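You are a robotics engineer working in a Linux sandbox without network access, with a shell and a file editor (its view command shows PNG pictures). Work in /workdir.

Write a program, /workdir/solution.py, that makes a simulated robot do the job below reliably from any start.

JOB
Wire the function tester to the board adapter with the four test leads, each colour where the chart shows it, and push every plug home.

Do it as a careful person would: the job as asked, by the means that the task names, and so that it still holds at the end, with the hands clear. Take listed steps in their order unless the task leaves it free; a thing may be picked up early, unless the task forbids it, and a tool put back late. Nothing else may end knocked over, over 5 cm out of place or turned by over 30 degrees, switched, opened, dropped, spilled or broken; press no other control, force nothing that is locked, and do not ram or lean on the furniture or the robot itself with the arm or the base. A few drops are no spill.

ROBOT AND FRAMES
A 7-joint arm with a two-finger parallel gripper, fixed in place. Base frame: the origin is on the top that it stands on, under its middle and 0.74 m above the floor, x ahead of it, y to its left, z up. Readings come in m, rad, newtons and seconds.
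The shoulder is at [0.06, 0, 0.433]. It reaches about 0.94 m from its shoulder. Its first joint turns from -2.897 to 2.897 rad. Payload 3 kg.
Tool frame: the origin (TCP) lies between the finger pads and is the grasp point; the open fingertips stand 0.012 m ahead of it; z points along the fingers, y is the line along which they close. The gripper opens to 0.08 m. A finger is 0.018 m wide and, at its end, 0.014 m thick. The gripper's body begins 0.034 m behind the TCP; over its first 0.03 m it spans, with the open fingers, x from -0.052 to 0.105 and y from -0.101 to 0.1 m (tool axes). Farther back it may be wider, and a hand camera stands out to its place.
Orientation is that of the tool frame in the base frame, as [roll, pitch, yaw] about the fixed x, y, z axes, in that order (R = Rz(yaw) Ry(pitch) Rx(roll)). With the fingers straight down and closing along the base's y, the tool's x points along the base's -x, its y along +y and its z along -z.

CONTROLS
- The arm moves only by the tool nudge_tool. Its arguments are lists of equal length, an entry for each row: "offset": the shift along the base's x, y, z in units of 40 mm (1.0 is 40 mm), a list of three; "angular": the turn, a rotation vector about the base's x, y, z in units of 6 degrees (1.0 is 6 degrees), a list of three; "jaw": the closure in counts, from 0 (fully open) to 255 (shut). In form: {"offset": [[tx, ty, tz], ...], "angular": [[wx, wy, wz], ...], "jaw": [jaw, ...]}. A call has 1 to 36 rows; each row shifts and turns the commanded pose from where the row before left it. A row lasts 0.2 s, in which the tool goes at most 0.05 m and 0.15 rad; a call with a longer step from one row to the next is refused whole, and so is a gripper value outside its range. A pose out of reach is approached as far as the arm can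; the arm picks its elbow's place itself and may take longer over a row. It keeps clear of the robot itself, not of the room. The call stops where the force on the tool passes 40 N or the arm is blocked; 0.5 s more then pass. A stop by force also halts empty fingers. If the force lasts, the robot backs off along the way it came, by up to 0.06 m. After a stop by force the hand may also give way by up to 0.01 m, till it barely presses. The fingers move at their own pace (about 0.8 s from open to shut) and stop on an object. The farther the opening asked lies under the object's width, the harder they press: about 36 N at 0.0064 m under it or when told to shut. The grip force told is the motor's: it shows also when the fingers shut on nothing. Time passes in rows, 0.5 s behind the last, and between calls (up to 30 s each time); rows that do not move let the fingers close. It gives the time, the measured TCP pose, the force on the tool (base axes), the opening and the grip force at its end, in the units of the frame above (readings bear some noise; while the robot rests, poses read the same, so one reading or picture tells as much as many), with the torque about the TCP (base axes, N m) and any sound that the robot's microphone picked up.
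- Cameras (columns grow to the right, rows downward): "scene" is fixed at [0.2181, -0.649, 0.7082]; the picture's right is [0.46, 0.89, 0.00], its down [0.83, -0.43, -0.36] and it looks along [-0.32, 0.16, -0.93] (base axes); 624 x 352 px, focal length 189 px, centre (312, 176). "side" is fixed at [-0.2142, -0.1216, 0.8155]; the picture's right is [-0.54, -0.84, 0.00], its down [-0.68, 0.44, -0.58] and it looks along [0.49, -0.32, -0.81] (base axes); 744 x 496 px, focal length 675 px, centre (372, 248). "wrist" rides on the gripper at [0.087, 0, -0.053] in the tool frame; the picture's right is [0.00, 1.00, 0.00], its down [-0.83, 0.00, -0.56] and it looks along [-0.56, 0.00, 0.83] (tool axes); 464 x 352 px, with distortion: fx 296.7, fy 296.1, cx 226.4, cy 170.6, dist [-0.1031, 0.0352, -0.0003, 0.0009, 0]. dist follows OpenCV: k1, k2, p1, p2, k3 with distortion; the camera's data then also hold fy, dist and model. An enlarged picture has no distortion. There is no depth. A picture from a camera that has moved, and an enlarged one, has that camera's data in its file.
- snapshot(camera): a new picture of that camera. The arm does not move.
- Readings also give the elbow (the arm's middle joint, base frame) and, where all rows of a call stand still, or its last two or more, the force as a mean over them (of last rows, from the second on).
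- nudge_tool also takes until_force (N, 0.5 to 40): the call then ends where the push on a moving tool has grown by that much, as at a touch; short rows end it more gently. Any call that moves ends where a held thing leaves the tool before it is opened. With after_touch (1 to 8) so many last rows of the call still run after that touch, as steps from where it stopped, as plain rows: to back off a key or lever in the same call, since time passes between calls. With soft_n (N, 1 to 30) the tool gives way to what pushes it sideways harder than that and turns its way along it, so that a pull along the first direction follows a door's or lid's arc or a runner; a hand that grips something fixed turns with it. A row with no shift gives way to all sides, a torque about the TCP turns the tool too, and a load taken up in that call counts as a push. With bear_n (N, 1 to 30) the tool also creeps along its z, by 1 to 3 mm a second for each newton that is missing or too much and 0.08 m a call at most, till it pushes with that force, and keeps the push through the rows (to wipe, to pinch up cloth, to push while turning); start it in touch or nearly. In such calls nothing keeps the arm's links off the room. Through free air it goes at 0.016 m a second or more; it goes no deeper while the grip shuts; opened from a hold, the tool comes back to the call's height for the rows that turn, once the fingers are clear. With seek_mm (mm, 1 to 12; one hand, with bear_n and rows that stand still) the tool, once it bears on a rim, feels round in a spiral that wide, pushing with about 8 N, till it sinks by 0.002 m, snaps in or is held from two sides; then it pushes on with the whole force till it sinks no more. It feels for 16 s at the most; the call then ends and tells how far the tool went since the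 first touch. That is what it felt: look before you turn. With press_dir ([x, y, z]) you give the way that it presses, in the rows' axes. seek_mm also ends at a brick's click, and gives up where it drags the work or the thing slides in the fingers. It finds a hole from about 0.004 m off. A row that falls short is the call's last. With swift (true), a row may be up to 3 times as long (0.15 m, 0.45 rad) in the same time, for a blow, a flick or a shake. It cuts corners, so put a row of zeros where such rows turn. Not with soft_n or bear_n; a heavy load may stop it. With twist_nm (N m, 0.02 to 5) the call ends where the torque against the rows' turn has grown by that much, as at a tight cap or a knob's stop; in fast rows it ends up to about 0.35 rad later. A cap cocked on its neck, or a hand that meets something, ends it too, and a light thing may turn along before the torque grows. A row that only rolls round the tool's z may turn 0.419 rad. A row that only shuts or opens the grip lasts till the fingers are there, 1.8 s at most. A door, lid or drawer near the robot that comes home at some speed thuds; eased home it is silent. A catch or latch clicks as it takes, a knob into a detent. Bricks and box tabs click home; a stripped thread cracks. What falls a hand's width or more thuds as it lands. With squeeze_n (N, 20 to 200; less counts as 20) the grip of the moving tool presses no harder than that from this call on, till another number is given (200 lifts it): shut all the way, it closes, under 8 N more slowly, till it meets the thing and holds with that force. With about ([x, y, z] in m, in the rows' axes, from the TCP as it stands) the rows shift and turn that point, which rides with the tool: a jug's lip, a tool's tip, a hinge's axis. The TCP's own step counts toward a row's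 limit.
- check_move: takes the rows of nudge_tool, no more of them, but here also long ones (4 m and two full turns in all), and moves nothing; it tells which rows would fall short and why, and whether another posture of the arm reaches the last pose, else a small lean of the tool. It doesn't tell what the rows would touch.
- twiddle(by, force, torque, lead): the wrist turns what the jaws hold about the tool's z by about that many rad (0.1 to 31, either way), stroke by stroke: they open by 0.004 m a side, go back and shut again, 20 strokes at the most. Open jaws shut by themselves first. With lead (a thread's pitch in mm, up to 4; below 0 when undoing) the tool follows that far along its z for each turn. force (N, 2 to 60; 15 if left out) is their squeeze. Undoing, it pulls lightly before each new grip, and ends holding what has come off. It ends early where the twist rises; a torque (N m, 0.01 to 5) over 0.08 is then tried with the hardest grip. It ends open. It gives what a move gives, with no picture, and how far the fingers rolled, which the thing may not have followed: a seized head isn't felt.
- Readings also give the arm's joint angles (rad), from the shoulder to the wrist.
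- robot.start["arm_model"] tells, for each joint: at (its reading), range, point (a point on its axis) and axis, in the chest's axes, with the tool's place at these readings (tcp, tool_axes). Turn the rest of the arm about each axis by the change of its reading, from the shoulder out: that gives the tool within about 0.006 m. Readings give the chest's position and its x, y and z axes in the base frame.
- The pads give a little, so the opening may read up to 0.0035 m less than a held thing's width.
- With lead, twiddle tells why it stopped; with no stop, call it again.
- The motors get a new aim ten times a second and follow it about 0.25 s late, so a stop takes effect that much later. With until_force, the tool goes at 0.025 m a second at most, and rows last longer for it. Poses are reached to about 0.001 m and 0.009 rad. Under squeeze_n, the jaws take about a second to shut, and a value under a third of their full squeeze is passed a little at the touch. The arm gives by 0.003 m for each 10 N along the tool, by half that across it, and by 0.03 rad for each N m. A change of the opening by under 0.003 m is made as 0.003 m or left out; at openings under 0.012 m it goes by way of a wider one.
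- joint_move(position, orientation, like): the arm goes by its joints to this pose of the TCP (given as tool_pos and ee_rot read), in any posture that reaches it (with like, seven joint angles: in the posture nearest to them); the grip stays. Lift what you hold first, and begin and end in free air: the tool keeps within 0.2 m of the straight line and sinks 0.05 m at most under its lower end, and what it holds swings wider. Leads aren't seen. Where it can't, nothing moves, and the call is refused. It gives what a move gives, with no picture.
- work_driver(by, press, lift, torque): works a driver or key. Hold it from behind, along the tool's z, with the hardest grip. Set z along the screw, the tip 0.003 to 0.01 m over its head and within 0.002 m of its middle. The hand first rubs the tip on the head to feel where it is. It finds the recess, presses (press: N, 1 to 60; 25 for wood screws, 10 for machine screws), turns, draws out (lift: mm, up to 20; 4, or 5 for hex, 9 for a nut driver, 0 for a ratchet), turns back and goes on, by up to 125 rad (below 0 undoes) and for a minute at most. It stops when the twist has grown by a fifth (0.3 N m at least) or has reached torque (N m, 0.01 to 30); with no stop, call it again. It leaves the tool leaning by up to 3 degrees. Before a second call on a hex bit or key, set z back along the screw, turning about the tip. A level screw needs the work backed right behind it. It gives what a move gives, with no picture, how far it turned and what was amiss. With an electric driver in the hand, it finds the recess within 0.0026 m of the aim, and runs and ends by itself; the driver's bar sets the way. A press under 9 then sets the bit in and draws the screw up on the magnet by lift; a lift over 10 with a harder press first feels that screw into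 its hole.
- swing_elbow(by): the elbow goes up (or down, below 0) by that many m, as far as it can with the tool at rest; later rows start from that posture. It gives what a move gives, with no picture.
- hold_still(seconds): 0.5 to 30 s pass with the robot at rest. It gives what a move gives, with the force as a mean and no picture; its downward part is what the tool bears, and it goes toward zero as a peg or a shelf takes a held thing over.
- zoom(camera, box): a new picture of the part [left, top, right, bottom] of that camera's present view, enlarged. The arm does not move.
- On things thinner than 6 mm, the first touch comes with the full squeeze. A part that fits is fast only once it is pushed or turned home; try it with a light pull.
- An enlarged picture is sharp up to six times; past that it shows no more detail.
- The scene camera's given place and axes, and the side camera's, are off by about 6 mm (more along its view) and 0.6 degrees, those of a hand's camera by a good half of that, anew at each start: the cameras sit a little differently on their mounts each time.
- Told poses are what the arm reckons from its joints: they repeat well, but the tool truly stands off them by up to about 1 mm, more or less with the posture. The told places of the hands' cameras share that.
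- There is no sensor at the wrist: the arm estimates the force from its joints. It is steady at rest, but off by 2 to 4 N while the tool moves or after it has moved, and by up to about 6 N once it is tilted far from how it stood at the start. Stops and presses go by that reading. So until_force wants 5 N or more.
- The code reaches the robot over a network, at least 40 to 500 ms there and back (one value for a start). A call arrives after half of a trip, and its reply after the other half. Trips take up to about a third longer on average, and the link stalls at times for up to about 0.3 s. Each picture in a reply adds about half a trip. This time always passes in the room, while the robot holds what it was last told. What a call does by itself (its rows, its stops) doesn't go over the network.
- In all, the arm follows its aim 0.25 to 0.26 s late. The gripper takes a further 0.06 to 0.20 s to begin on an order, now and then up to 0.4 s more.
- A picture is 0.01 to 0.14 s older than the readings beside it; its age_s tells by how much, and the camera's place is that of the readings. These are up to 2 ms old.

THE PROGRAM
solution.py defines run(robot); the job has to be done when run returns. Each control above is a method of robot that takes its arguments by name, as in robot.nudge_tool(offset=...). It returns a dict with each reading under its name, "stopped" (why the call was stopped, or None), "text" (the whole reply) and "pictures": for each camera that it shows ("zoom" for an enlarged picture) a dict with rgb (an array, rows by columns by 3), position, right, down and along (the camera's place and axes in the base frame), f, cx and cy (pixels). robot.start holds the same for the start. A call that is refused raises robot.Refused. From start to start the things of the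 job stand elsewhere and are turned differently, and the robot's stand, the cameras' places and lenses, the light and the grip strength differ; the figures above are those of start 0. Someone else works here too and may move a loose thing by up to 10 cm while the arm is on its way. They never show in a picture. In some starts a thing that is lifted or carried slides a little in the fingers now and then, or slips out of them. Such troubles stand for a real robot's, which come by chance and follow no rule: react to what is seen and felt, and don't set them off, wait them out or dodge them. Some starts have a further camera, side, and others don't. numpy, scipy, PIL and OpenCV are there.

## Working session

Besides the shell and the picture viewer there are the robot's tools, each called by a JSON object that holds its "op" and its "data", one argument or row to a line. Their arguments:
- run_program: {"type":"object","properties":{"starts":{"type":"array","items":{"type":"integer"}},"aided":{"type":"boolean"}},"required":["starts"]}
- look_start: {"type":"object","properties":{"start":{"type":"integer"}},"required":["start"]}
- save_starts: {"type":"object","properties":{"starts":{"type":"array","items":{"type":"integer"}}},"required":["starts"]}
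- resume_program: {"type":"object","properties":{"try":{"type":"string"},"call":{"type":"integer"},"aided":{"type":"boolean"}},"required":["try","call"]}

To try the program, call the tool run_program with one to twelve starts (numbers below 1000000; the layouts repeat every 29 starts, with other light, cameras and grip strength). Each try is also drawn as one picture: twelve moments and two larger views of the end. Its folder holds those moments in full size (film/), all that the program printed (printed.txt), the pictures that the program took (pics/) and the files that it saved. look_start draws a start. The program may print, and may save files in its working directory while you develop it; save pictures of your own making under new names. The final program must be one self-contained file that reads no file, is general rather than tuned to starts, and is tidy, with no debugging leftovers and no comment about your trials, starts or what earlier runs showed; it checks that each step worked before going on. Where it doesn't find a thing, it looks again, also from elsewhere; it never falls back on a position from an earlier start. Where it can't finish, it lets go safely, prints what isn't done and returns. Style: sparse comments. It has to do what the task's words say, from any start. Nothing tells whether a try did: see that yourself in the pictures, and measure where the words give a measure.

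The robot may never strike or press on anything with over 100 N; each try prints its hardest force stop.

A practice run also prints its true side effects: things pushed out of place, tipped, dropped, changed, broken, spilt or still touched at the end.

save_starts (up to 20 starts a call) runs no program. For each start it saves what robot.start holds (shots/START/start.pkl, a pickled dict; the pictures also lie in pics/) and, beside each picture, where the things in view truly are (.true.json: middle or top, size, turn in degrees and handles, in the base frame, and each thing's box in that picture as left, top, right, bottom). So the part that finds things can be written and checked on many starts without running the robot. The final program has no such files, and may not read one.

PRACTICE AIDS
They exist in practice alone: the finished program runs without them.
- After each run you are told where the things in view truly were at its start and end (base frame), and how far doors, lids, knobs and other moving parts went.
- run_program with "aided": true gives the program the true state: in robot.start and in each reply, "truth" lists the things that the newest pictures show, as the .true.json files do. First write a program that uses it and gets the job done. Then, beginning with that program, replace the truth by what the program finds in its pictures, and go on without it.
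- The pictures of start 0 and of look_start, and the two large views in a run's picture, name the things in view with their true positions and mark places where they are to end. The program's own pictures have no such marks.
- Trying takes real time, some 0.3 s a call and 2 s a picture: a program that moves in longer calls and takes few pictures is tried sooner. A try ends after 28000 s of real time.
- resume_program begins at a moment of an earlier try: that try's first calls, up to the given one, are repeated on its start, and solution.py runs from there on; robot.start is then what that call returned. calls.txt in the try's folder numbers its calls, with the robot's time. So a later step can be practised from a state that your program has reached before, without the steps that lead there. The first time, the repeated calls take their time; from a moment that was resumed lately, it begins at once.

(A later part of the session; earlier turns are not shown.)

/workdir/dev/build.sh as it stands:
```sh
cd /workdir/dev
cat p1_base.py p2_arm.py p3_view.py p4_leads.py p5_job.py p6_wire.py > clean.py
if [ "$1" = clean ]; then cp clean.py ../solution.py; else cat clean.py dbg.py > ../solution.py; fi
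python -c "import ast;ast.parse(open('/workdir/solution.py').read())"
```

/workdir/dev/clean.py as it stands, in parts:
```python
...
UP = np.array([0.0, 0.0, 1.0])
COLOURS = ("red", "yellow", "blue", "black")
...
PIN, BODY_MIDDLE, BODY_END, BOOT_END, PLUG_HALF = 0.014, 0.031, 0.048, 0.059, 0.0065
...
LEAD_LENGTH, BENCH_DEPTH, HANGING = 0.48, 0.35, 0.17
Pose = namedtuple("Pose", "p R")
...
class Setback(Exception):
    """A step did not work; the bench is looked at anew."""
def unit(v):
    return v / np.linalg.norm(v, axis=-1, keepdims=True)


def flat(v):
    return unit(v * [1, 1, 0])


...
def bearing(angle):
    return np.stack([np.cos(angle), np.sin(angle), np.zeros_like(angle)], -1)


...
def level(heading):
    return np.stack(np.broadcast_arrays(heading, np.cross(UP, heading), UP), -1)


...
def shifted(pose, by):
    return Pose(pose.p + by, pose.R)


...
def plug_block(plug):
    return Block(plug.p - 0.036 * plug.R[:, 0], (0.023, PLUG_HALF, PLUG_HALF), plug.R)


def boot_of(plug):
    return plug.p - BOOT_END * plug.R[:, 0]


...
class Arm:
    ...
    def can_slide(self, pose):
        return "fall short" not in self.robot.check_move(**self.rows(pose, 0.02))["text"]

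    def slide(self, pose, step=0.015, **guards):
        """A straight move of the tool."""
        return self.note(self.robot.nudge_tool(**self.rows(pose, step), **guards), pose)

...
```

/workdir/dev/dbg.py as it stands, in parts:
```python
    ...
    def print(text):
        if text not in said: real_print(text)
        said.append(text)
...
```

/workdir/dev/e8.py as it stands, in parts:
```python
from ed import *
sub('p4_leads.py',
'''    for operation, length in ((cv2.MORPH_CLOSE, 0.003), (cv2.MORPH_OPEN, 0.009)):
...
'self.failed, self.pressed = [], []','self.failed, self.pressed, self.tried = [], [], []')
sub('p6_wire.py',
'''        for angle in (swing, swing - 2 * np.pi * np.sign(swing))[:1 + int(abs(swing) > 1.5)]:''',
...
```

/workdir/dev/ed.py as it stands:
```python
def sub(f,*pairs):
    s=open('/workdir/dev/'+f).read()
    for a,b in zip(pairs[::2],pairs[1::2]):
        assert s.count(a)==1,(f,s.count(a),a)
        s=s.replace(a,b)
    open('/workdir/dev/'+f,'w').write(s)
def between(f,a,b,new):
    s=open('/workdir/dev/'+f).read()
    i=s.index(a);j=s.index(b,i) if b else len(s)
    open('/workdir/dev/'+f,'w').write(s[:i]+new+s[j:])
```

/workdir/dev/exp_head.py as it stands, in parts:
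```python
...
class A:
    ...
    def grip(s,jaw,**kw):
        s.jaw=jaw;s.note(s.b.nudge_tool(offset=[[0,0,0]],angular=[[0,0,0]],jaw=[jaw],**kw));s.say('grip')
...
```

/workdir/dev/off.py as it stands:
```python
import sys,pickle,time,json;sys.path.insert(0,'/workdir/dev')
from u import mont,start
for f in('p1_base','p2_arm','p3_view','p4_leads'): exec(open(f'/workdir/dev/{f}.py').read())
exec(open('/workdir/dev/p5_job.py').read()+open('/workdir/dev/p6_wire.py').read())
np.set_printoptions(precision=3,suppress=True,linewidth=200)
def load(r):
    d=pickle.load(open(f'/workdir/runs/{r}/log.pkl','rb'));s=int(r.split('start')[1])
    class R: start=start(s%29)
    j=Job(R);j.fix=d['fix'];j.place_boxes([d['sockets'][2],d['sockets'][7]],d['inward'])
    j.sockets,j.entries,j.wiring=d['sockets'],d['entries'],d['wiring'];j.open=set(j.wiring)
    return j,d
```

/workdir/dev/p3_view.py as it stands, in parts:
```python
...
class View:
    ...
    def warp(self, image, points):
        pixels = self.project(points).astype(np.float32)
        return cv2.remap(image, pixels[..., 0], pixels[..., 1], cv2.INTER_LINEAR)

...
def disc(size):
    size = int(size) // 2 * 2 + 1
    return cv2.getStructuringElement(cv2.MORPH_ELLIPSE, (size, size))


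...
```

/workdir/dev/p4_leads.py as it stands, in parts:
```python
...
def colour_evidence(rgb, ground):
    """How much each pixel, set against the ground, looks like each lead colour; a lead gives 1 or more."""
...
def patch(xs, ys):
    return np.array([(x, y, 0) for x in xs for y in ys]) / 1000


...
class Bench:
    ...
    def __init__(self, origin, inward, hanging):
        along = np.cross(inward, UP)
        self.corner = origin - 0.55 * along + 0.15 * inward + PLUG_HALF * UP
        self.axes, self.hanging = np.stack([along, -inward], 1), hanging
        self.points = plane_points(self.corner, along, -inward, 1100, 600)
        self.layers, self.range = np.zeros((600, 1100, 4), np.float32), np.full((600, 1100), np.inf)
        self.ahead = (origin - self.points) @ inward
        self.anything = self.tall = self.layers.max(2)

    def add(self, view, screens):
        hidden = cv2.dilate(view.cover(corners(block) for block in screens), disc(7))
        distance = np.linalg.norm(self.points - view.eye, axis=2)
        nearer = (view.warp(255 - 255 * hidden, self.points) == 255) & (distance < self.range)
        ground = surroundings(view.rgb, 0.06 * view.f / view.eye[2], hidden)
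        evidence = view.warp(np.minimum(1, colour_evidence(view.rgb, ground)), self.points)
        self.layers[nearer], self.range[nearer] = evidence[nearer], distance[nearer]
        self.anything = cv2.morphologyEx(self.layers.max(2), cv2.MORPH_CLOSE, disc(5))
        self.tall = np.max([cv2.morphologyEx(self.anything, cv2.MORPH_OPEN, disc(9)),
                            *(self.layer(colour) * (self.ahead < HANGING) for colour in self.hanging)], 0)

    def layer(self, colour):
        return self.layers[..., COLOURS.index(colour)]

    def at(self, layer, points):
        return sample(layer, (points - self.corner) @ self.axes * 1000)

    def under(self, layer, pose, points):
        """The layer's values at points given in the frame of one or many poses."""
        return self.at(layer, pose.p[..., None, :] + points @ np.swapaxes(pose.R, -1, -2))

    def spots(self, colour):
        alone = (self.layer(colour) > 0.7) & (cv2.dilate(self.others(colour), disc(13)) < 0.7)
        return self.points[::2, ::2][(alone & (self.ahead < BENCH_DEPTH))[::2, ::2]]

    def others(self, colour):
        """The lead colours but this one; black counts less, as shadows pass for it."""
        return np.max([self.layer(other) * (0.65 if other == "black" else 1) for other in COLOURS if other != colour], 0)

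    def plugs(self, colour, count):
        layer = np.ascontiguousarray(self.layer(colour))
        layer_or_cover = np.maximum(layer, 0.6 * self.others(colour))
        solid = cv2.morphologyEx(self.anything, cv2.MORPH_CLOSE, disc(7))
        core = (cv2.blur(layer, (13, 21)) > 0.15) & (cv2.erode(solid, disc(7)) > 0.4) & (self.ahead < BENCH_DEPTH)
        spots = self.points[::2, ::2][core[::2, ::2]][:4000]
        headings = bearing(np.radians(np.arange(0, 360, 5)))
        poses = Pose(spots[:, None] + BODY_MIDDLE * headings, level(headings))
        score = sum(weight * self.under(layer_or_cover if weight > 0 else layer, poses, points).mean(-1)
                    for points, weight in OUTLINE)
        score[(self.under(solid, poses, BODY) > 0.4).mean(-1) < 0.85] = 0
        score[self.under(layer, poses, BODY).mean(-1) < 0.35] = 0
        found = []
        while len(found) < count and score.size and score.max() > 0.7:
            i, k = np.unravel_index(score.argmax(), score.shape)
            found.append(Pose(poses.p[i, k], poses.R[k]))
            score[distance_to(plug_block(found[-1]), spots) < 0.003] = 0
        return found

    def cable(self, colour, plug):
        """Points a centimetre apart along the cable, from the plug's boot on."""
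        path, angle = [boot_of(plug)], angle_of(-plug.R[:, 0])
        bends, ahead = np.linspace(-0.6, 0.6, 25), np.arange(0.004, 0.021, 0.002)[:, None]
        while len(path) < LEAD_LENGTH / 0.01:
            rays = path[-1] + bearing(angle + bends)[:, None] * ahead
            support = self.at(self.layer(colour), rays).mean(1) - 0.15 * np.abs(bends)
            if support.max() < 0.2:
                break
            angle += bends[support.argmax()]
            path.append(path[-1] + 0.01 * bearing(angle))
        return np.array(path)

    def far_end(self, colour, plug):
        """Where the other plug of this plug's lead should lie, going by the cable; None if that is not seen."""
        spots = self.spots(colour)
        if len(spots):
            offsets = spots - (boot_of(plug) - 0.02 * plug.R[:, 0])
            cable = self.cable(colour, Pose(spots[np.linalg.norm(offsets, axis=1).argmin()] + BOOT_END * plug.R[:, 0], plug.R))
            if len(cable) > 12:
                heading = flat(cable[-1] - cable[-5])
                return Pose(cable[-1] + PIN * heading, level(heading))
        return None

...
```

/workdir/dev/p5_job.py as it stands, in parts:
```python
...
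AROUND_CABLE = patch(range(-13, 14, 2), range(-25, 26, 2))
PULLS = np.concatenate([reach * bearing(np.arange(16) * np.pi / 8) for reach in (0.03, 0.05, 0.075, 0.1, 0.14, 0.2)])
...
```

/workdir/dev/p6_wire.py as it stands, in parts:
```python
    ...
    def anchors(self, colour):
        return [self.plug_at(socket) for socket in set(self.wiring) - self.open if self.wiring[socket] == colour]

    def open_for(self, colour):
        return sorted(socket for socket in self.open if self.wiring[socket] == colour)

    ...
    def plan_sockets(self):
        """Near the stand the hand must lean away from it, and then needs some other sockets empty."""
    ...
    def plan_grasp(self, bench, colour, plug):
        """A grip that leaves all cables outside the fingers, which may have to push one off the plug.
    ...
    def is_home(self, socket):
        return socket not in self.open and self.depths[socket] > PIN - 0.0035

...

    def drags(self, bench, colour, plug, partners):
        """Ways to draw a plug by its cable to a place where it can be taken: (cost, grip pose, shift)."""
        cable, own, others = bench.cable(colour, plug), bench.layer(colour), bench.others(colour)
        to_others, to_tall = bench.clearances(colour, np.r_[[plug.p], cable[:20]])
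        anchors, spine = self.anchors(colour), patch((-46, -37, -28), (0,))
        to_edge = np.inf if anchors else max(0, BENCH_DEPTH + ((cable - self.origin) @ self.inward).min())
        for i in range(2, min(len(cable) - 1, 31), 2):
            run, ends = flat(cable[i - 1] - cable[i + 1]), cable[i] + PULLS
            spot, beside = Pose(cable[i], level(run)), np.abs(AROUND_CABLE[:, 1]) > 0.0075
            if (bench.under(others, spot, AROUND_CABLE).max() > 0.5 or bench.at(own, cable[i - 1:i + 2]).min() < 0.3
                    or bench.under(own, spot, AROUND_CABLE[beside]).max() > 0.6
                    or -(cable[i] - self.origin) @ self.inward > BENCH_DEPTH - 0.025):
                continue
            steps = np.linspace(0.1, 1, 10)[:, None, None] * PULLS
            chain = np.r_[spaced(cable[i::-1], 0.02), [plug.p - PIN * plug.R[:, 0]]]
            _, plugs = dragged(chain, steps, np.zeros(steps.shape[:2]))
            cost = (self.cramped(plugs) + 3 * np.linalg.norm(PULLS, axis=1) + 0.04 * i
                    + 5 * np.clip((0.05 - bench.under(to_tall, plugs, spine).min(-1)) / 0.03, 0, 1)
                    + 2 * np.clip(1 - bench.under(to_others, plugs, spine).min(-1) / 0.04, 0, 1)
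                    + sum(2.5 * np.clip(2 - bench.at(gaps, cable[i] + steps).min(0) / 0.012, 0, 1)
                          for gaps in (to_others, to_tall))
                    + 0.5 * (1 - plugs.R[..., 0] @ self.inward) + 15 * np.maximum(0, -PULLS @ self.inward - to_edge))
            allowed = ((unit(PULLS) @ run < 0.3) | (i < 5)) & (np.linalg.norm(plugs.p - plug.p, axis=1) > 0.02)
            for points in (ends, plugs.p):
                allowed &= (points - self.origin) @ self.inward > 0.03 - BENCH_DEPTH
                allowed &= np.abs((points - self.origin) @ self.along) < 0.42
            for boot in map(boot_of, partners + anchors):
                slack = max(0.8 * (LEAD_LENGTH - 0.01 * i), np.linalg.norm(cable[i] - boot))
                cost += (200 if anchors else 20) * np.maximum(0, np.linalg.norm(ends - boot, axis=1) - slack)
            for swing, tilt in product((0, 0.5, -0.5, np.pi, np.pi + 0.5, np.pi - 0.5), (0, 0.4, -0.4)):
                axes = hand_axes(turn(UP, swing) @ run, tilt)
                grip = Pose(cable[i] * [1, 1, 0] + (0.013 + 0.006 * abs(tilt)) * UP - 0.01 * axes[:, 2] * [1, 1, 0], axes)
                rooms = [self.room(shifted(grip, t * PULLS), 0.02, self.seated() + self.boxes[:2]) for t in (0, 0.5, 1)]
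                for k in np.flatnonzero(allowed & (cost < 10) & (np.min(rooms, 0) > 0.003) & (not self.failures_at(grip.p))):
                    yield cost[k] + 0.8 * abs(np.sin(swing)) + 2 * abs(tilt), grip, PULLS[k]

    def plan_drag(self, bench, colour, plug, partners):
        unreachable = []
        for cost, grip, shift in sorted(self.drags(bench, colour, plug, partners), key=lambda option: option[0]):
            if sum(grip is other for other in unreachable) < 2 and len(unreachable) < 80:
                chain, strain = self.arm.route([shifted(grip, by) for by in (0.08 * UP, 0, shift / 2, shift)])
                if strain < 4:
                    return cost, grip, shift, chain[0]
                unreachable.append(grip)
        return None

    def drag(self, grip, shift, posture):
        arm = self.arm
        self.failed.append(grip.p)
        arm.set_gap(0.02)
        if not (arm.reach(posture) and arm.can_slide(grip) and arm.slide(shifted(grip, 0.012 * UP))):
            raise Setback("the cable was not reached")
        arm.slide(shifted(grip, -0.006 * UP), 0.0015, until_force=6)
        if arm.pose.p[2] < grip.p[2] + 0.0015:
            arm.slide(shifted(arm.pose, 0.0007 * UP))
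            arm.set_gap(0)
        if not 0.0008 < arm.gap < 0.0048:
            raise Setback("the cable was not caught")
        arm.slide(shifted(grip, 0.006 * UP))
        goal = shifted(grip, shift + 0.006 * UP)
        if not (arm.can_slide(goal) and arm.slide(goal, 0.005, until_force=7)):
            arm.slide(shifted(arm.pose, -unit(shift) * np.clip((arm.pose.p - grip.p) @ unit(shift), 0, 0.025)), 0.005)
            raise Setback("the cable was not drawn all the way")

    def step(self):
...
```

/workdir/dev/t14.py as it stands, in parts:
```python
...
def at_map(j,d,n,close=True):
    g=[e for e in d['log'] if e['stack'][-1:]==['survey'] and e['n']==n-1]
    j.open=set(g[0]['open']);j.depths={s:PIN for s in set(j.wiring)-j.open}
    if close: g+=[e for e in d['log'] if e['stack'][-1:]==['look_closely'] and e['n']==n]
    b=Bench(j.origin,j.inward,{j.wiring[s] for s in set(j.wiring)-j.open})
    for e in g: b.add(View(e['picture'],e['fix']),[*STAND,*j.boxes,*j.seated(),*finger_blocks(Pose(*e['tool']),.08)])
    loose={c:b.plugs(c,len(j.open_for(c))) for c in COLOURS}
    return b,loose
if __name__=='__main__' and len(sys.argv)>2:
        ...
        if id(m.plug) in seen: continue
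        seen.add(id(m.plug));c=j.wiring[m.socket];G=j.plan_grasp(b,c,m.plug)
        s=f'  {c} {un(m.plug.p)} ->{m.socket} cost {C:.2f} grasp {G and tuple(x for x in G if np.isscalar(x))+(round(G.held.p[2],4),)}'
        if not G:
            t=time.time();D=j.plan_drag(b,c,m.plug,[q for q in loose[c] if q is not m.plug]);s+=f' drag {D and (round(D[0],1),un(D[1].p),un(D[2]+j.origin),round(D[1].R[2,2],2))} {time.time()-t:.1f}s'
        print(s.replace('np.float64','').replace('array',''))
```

View /workdir/v/m.png

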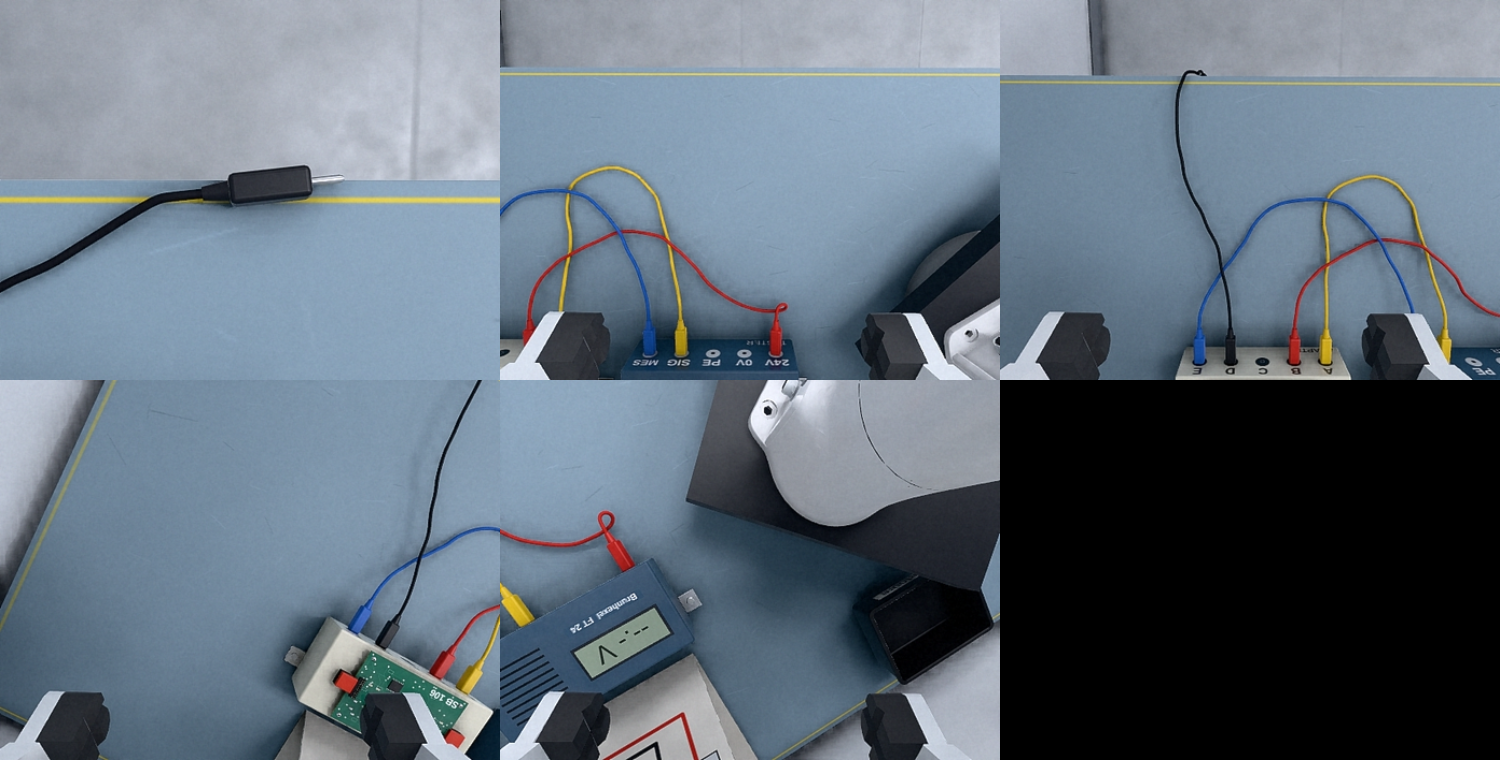

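```bash
cd /workdir/dev && python - <<'E'
from ed import *
sub('p4_leads.py',
"""            rays = path[-1] + bearing(angle + bends)[:, None] * ahead
            support = self.at(self.layer(colour), rays).mean(1) - 0.15 * np.abs(bends)
            if support.max() < 0.2:
                break
""","""            for gap in (0, 0.015):
                rays = path[-1] + bearing(angle + bends)[:, None] * (gap + ahead)
                support = self.at(self.layer(colour), rays).mean(1) - 0.15 * np.abs(bends) - 20 * gap
                if support.max() > 0.2:
                    break
            else:
                break
""")
sub('p6_wire.py',
"""                    + sum(2.5 * np.clip(2 - bench.at(gaps, cable[i] + steps).min(0) / 0.012, 0, 1)
                          for gaps in (to_others, to_tall))
                    + 0.5 * (1 - plugs.R[..., 0] @ self.inward) + 15 * np.maximum(0, -PULLS @ self.inward - to_edge))
""","""                    + 0.5 * (1 - plugs.R[..., 0] @ self.inward) + 15 * np.maximum(0, -PULLS @ self.inward - to_edge)
                    + 60 * np.maximum(0, 0.07 - self.from_edge(plug_block_centres(plugs))))
            sweeping = sum(weight * np.clip(2 - bench.at(gaps, cable[i] + steps).min(0) / 0.01, 0, 1)
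                           for weight, gaps in ((6, to_others), (3, to_tall)))
""".replace("plug_block_centres(plugs)","plugs.p - BODY_MIDDLE * plugs.R[..., 0]"),
"""                allowed &= (points - self.origin) @ self.inward > 0.03 - BENCH_DEPTH
                allowed &= np.abs((points - self.origin) @ self.along) < 0.42
""","""                allowed &= (self.from_edge(points) > 0.03) & (np.abs((points - self.origin) @ self.along) < 0.42)
""",
"max(0, BENCH_DEPTH + ((cable - self.origin) @ self.inward).min())","max(0, self.from_edge(cable).min())",
"or -(cable[i] - self.origin) @ self.inward > BENCH_DEPTH - 0.025):","or self.from_edge(cable[i]) < 0.025):",
"yield cost[k] + 0.8 *","yield cost[k] + sweeping[k] + 0.8 *",
"""    def drags(self, bench""","""    def from_edge(self, points):
        return BENCH_DEPTH + (points - self.origin) @ self.inward

    def drags(self, bench""",
"""                    return cost, grip, shift, chain[0]
""","""                    # A plug that hangs over the bench's edge would catch on it unless it is lifted.
                    return cost, grip, shift, chain[0], 0.09 * (self.from_edge(plug_block(plug).centre) < 0.015)
""",
"def drag(self, grip, shift, posture):","def drag(self, grip, shift, posture, lift):",
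"""        arm.slide(shifted(grip, 0.006 * UP))
        goal = shifted(grip, shift + 0.006 * UP)
        if not (arm.can_slide(goal) and arm.slide(goal, 0.005, until_force=7)):
            arm.slide(shifted(arm.pose, -unit(shift) * np.clip((arm.pose.p - grip.p) @ unit(shift), 0, 0.025)), 0.005)
            raise Setback("the cable was not drawn all the way")
""","""        for by in (0, lift * UP + shift / 4, shift) if lift else (0, shift):
            goal = shifted(grip, by + 0.006 * UP)
            if not (arm.can_slide(goal) and arm.slide(goal, 0.005, until_force=10 if lift else 7)):
                back = 0 if lift else np.clip((arm.pose.p - grip.p) @ unit(shift), 0, 0.025)
                arm.slide(shifted(arm.pose, -back * unit(shift)), 0.005)
                raise Setback("the cable was not drawn all the way")
""")
sub('t14.py',"    return b,loose","""    for c,plugs in loose.items():
        if len(plugs)==len(j.open_for(c))-1: plugs+=filter(None,[b.far_end(c,(plugs+j.anchors(c))[0])])
    return b,loose""","round(D[1].R[2,2],2))","round(D[1].R[2,2],2),D[4])")
E
python t14.py 017_start7 15 19 22 23 24 25
```

```text
map 15 {0, 1}
  black [-0.2   -0.153] ->1 cost 7.45 grasp (0, 0, 0.04, (0.0203))
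  red [-0.112 -0.127] ->0 cost 8.20 grasp None drag ((5.7), ([ 0.124, -0.253]), ([0.141, 0.142]), (-1.0), (0.0)) 2.5s
map 19 {0, 1}
  red [-0.005 -0.167] ->0 cost 8.37 grasp None drag ((7.1), ([ 0.192, -0.181]), ([ 0.   , -0.075]), (-1.0), (0.0)) 4.7s
  black [-0.14  -0.206] ->1 cost 10.27 grasp (0, 0, 0.0, (0.0203))
map 22 {1}
  black [ 0.104 -0.366] ->1 cost 1.60 grasp (0, 0, 0.04, (0.0203))
map 23 {1}
  black [0.203 0.119] ->1 cost 3.40 grasp None drag None 0.0s
map 24 {1}
  black [0.203 0.119] ->1 cost 3.40 grasp None drag None 1.0s
map 25 {1}
  black [0.207 0.117] ->1 cost 3.40 grasp None drag None 1.5s
```

```bash
cd /workdir/dev && cat > t21.py <<'E'
exec(open('/workdir/dev/t14.py').read().split("if __name__")[0])
j,d=load(sys.argv[1]);j.plan_sockets()
b,loose=at_map(j,d,int(sys.argv[2]));c=sys.argv[3]
un=lambda p:np.round(np.stack([(p-j.origin)@j.along,(p-j.origin)@j.inward],-1),3)
plug=j.anchors(c)[0];print(un(plug.p))
spots=b.spots(c);off=spots-(boot_of(plug)-0.02*plug.R[:,0]);s=spots[np.linalg.norm(off,axis=1).argmin()];print(un(s))
print(un(b.cable(c,Pose(s+BOOT_END*plug.R[:,0],plug.R)))[::2].tolist())
cv2.imwrite('/workdir/v/m.png',(255*(1-b.layer(c))).astype(np.uint8)[:, 400:1000])
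E
python t21.py 017_start7 23 black
```

```text
[0.175 0.014]
[ 0.168 -0.048]
[[0.168, -0.048], [0.17, -0.068], [0.174, -0.088], [0.179, -0.107], [0.184, -0.126], [0.189, -0.146], [0.197, -0.164], [0.207, -0.181], [0.218, -0.197], [0.228, -0.215], [0.234, -0.234], [0.238, -0.254], [0.241, -0.273], [0.243, -0.293], [0.243, -0.313], [0.241, -0.333], [0.235, -0.352], [0.221, -0.365]]
```

View /workdir/v/m.png

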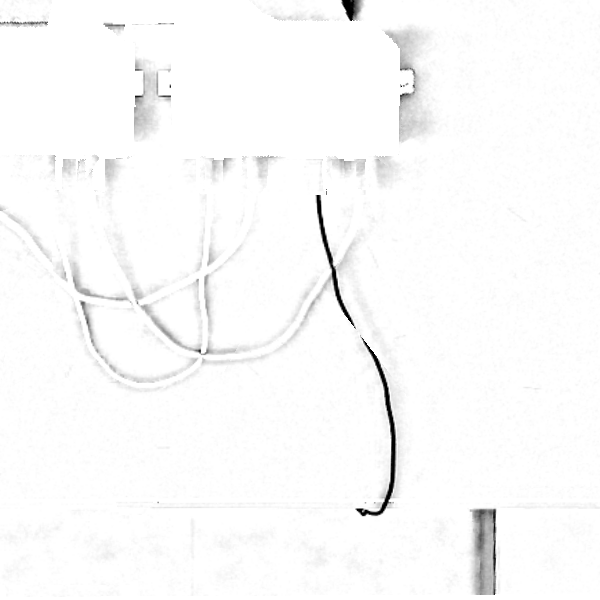

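```bash
cd /workdir/dev && python - <<'E'
from ed import *
sub('p4_leads.py',
"""        self.anything = self.tall = self.layers.max(2)
""","""        self.usable = (self.ahead > -0.07) & (self.ahead < BENCH_DEPTH)
        self.anything = self.tall = self.layers.max(2)
""",
"[(alone & (self.ahead < BENCH_DEPTH))[::2, ::2]]","[(alone & self.usable)[::2, ::2]]",
"& (cv2.erode(solid, disc(7)) > 0.4) & (self.ahead < BENCH_DEPTH)","& (cv2.erode(solid, disc(7)) > 0.4) & self.usable")
E
python t14.py 017_start7 22 23 24 25
```

```text
map 22 {1}
  black [ 0.104 -0.366] ->1 cost 1.60 grasp (0, 0, 0.04, (0.0203))
map 23 {1}
  black [ 0.214 -0.377] ->1 cost 3.08 grasp (0.2, 0, 0.0, (0.0203))
map 24 {1}
  black [ 0.226 -0.228] ->1 cost 3.46 grasp None drag None 0.0s
map 25 {1}
  black [ 0.234 -0.267] ->1 cost 3.49 grasp None drag None 0.0s
```

```bash
cd /workdir/dev && python t21.py 017_start7 24 black; cp ../v/m.png ../v/a.png; python t21.py 017_start7 25 black; python -c "
import cv2,numpy as np
cv2.imwrite('/workdir/v/m.png',np.hstack([cv2.imread('/workdir/v/a.png'),cv2.imread('/workdir/v/m.png')])[130:550])"
```

```text
[0.175 0.014]
[ 0.17  -0.064]
[[0.17, -0.064], [0.173, -0.084], [0.178, -0.103], [0.183, -0.122], [0.188, -0.142], [0.195, -0.161], [0.203, -0.179], [0.21, -0.197], [0.22, -0.215]]
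[0.175 0.014]
[ 0.17  -0.064]
[[0.17, -0.064], [0.173, -0.084], [0.178, -0.103], [0.183, -0.122], [0.187, -0.142], [0.195, -0.16], [0.203, -0.179], [0.21, -0.197], [0.219, -0.216], [0.225, -0.235], [0.23, -0.254]]
```

View /workdir/v/m.png

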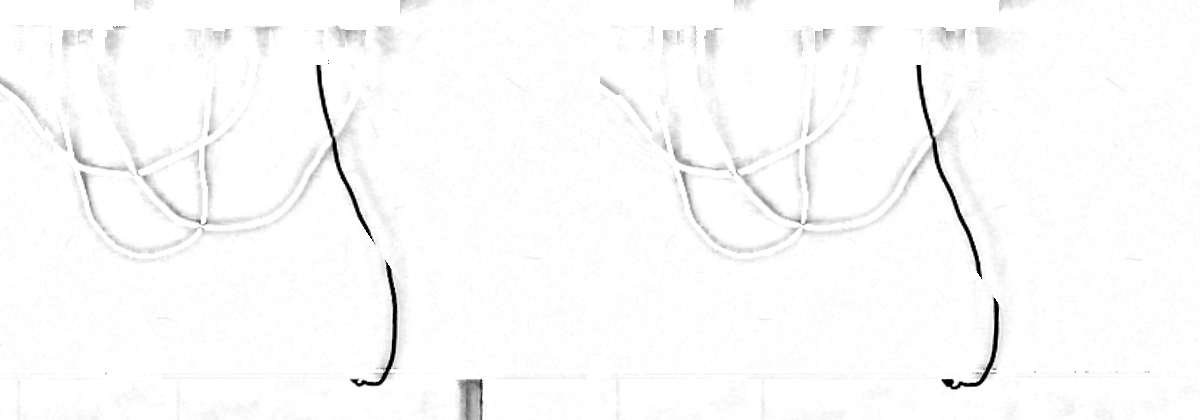

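```bash
cd /workdir/dev && python - <<'E'
from ed import *
sub('p4_leads.py',
"for gap in (0, 0.015):","for gap in (0, 0.015, 0.03):","- 20 * gap","- 12 * gap",
"""                heading = flat(cable[-1] - cable[-5])
                return Pose(cable[-1] + PIN * heading, level(heading))
""","""                heading = flat(cable[-3] - cable[-7])
                return Pose(cable[-5] + BOOT_END * heading, level(heading))
""")
sub('t14.py',"G=j.plan_grasp(b,c,m.plug)","G=j.from_edge(m.plug.p)>0 and j.plan_grasp(b,c,m.plug)")
E
python t14.py 017_start7 22 23 24 25 26 27
```

```text
map 22 {1}
  black [ 0.101 -0.371] ->1 cost 1.21 grasp False drag None 0.0s
map 23 {1}
  black [ 0.229 -0.391] ->1 cost 2.68 grasp False drag None 0.0s
map 24 {1}
  black [ 0.232 -0.388] ->1 cost 2.03 grasp False drag None 0.0s
map 25 {1}
  black [ 0.231 -0.388] ->1 cost 2.04 grasp False drag ((2.9), ([ 0.246, -0.29 ]), ([0.038, 0.092]), (-1.0), (0.09)) 0.6s
map 26 {1}
  black [ 0.228 -0.383] ->1 cost 4.86 grasp False drag ((7.7), ([ 0.239, -0.265]), ([-0.071,  0.071]), (-1.0), (0.09)) 0.9s
map 27 {1}
  black [ 0.232 -0.388] ->1 cost 3.65 grasp False drag ((7.6), ([ 0.243, -0.29 ]), ([-0.099,  0.099]), (-1.0), (0.09)) 0.6s
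```

```bash
cd /workdir/dev && cat > t22.py <<'E'
exec(open('/workdir/dev/t14.py').read().split("if __name__")[0])
j,d=load(sys.argv[1]);j.plan_sockets()
un=lambda p:np.round(np.stack([(p-j.origin)@j.along,(p-j.origin)@j.inward],-1),3)
for n in sys.argv[3:]:
  b,loose=at_map(j,d,int(n));c=sys.argv[2]
  for p in loose[c]:
    cab=b.cable(c,p);print(n,len(b.plugs(c,1)),un(p.p),un(boot_of(p)),len(cab),un(cab)[:12:2].tolist())
    for i in range(2,min(len(cab)-1,31),2):
        spot=Pose(cab[i],level(flat(cab[i-1]-cab[i+1])));beside=np.abs(AROUND_CABLE[:,1])>0.0075
        print(i,np.round([b.under(b.others(c),spot,AROUND_CABLE).max(),b.at(b.layer(c),cab[i-1:i+2]).min(),b.under(b.layer(c),spot,AROUND_CABLE[beside]).max()],1),end=' ')
    print()
E
python t22.py 017_start7 black 22 23 24
```

```text
22 0 [ 0.101 -0.371] [ 0.157 -0.353] 46 [[0.157, -0.353], [0.175, -0.345], [0.193, -0.336], [0.21, -0.326], [0.228, -0.316], [0.246, -0.307]]
2 [0.9 1.  0.1] 4 [0.9 1.  0. ] 6 [0.9 1.  0. ] 8 [0.5 1.  0. ] 10 [0.5 1.  0. ] 12 [0.5 1.  0. ] 14 [0.6 1.  0. ] 16 [0.5 1.  0.1] 18 [0.6 1.  0.1] 20 [0.7 1.  0. ] 22 [0.7 1.  0.1] 24 [0.6 1.  0.1] 26 [0.6 1.  0.1] 28 [0.7 1.  0.1] 30 [0.5 1.  0.2] 
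23 0 [ 0.229 -0.391] [ 0.241 -0.333] 31 [[0.241, -0.333], [0.243, -0.313], [0.243, -0.293], [0.241, -0.273], [0.238, -0.254], [0.234, -0.234]]
2 [0.7 1.  0.1] 4 [0.6 1.  0.1] 6 [0.6 1.  0.1] 8 [0.5 1.  0.1] 10 [0.5 1.  0.1] 12 [0.5 1.  0.1] 14 [0.6 0.7 0.1] 16 [0.3 0.1 0.1] 18 [0.6 0.9 0.1] 20 [1.  1.  0.3] 22 [1.  0.9 0.2] 24 [1.  0.9 0.2] 26 [1.  1.  0.2] 28 [0.7 1.  0. ] 
24 0 [ 0.232 -0.388] [ 0.243 -0.33 ] 31 [[0.243, -0.33], [0.244, -0.31], [0.245, -0.29], [0.242, -0.27], [0.238, -0.25], [0.23, -0.232]]
2 [0.7 1.  0.1] 4 [0.5 1.  0.1] 6 [0.6 1.  0.1] 8 [0.7 0.2 0.1] 10 [0.1 0.1 0.1] 12 [0.6 0.2 0.1] 14 [0.7 1.  0.1] 16 [0.5 1.  0.1] 18 [0.6 1.  0.1] 20 [1.  0.9 0.3] 22 [1.  1.  0.3] 24 [1.  1.  0.2] 26 [1.  1.  0.1] 28 [0.7 1.  0. ] 
```

```bash
cd /workdir/dev && cat > t23.py <<'E'
exec(open('/workdir/dev/t14.py').read().split("if __name__")[0])
for r in sys.argv[1:]:
  j,d=load(r)
  b,loose=at_map(j,d,1,False);s=r
  for c in COLOURS:
    P=np.concatenate([b.cable(c,p)[1:20] for p in loose[c]]) if loose[c] else None
    if P is None: continue
    P=(P[:,None]+patch(range(-4,5,1),range(-4,5,1))).reshape(len(P),-1,3)
    s+=f' | {c[:3]} '+' '.join(f'{np.median(b.at(b.layer(o),P).max(1)):.2f}' for o in COLOURS)
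  print(s)
E
python t23.py 016_start0 016_start17 016_start6 017_start3 017_start4 017_start5 017_start7 017_start8 017_start9 017_start10
```

```text
016_start0 | red 0.97 0.03 0.00 0.16 | yel 0.28 0.75 0.00 0.21 | blu 0.00 0.00 0.88 0.18 | bla 0.03 0.02 0.35 1.00
016_start17 | red 1.00 0.16 0.04 0.37 | yel 0.30 0.98 0.02 0.25 | blu 0.00 0.00 0.93 0.15 | bla 0.03 0.02 0.44 1.00
016_start6 | red 0.87 0.06 0.00 0.24 | yel 0.27 0.65 0.00 0.23 | blu 0.00 0.00 0.69 0.23 | bla 0.02 0.01 0.04 0.95
017_start3 | red 0.93 0.04 0.02 0.24 | yel 0.29 0.71 0.00 0.28 | blu 0.00 0.00 0.76 0.16 | bla 0.02 0.02 0.17 0.99
017_start4 | red 1.00 0.17 0.03 0.35 | yel 0.28 0.98 0.03 0.28 | blu 0.00 0.00 0.98 0.18 | bla 0.04 0.02 0.35 1.00
017_start5 | red 0.99 0.09 0.01 0.15 | yel 0.27 0.72 0.02 0.15 | blu 0.00 0.00 0.82 0.17 | bla 0.02 0.01 0.14 1.00
017_start7 | red 1.00 0.11 0.02 0.23 | yel 0.29 0.97 0.01 0.28 | blu 0.00 0.00 0.99 0.19 | bla 0.03 0.02 0.52 1.00
017_start8 | red 0.88 0.03 0.00 0.17 | yel 0.28 0.65 0.00 0.19 | blu 0.00 0.00 0.59 0.24 | bla 0.01 0.01 0.06 0.85
017_start9 | red 1.00 0.11 0.01 0.39 | yel 0.30 0.87 0.00 0.29 | blu 0.00 0.00 0.81 0.28 | bla 0.02 0.01 0.16 0.98
017_start10 | red 0.98 0.06 0.01 0.23 | yel 0.29 0.78 0.00 0.16 | blu 0.00 0.00 0.89 0.31 | bla 0.02 0.01 0.20 0.99
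```

```bash
cd /workdir/dev && python - <<'E'
from ed import *
sub('p4_leads.py',
"""        evidence = view.warp(np.minimum(1, colour_evidence(view.rgb, ground)), self.points)
        self.layers[nearer], self.range[nearer] = evidence[nearer], distance[nearer]
""","""        evidence = np.minimum(1, colour_evidence(view.rgb, ground))
        evidence[..., :3] *= np.minimum(1, 2 - 2 * evidence[..., 3:])  # the hue of black is mere grain
        self.layers[nearer], self.range[nearer] = view.warp(evidence, self.points)[nearer], distance[nearer]
""")
E
python t23.py 016_start0 016_start17 016_start6 017_start3 017_start4 017_start5 017_start7 017_start8 017_start9 017_start10;python t14.py 017_start7 22 23 24 25 26 27
```

```text
016_start0 | red 0.97 0.03 0.00 0.16 | yel 0.28 0.75 0.00 0.21 | blu 0.00 0.00 0.88 0.18 | bla 0.03 0.02 0.02 1.00
016_start17 | red 1.00 0.16 0.04 0.37 | yel 0.30 0.98 0.02 0.25 | blu 0.00 0.00 0.93 0.15 | bla 0.03 0.02 0.02 1.00
016_start6 | red 0.87 0.06 0.00 0.24 | yel 0.27 0.65 0.00 0.23 | blu 0.00 0.00 0.69 0.23 | bla 0.02 0.01 0.01 0.95
017_start3 | red 0.93 0.04 0.02 0.24 | yel 0.29 0.71 0.00 0.28 | blu 0.00 0.00 0.76 0.16 | bla 0.02 0.02 0.02 0.99
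017_start4 | red 1.00 0.17 0.03 0.35 | yel 0.28 0.98 0.03 0.28 | blu 0.00 0.00 0.98 0.18 | bla 0.03 0.02 0.01 1.00
017_start5 | red 0.99 0.09 0.01 0.15 | yel 0.27 0.72 0.02 0.15 | blu 0.00 0.00 0.82 0.17 | bla 0.02 0.01 0.01 1.00
017_start7 | red 1.00 0.11 0.02 0.23 | yel 0.29 0.97 0.01 0.28 | blu 0.00 0.00 0.99 0.19 | bla 0.03 0.02 0.02 1.00
017_start8 | red 0.88 0.03 0.00 0.17 | yel 0.28 0.65 0.00 0.19 | blu 0.00 0.00 0.59 0.24 | bla 0.01 0.01 0.02 0.85
017_start9 | red 1.00 0.11 0.01 0.39 | yel 0.30 0.87 0.00 0.29 | blu 0.00 0.00 0.81 0.28 | bla 0.02 0.01 0.02 0.98
017_start10 | red 0.98 0.06 0.01 0.23 | yel 0.29 0.78 0.00 0.16 | blu 0.00 0.00 0.89 0.31 | bla 0.02 0.01 0.01 0.99
map 22 {1}
  black [ 0.101 -0.371] ->1 cost 0.46 grasp False drag ((1.6), ([ 0.228, -0.316]), ([-0.  ,  0.14]), (-1.0), (0.09)) 5.7s
map 23 {1}
  black [ 0.219 -0.399] ->1 cost 2.01 grasp False drag ((1.4), ([ 0.242, -0.324]), ([-0.038,  0.092]), (-1.0), (0.09)) 4.2s
map 24 {1}
  black [ 0.232 -0.388] ->1 cost 2.03 grasp False drag ((1.4), ([ 0.244, -0.31 ]), ([-0.038,  0.092]), (-1.0), (0.09)) 3.5s
map 25 {1}
  black [ 0.182 -0.395] ->1 cost 1.66 grasp False drag ((1.4), ([ 0.245, -0.324]), ([-0.  ,  0.14]), (-1.0), (0.09)) 3.4s
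map 26 {1}
  black [ 0.228 -0.383] ->1 cost 1.87 grasp False drag ((1.4), ([ 0.241, -0.305]), ([-0.038,  0.092]), (-1.0), (0.09)) 3.8s
map 27 {1}
  black [ 0.232 -0.388] ->1 cost 2.03 grasp False drag ((1.4), ([ 0.243, -0.31 ]), ([-0.038,  0.092]), (-1.0), (0.09)) 3.9s
```

```bash
cd /workdir/dev && python - <<'E'
from ed import *
sub('p6_wire.py',"PIN - 0.0035","PIN - 0.003")
E
sh build.sh
```

```text
(no output)
```

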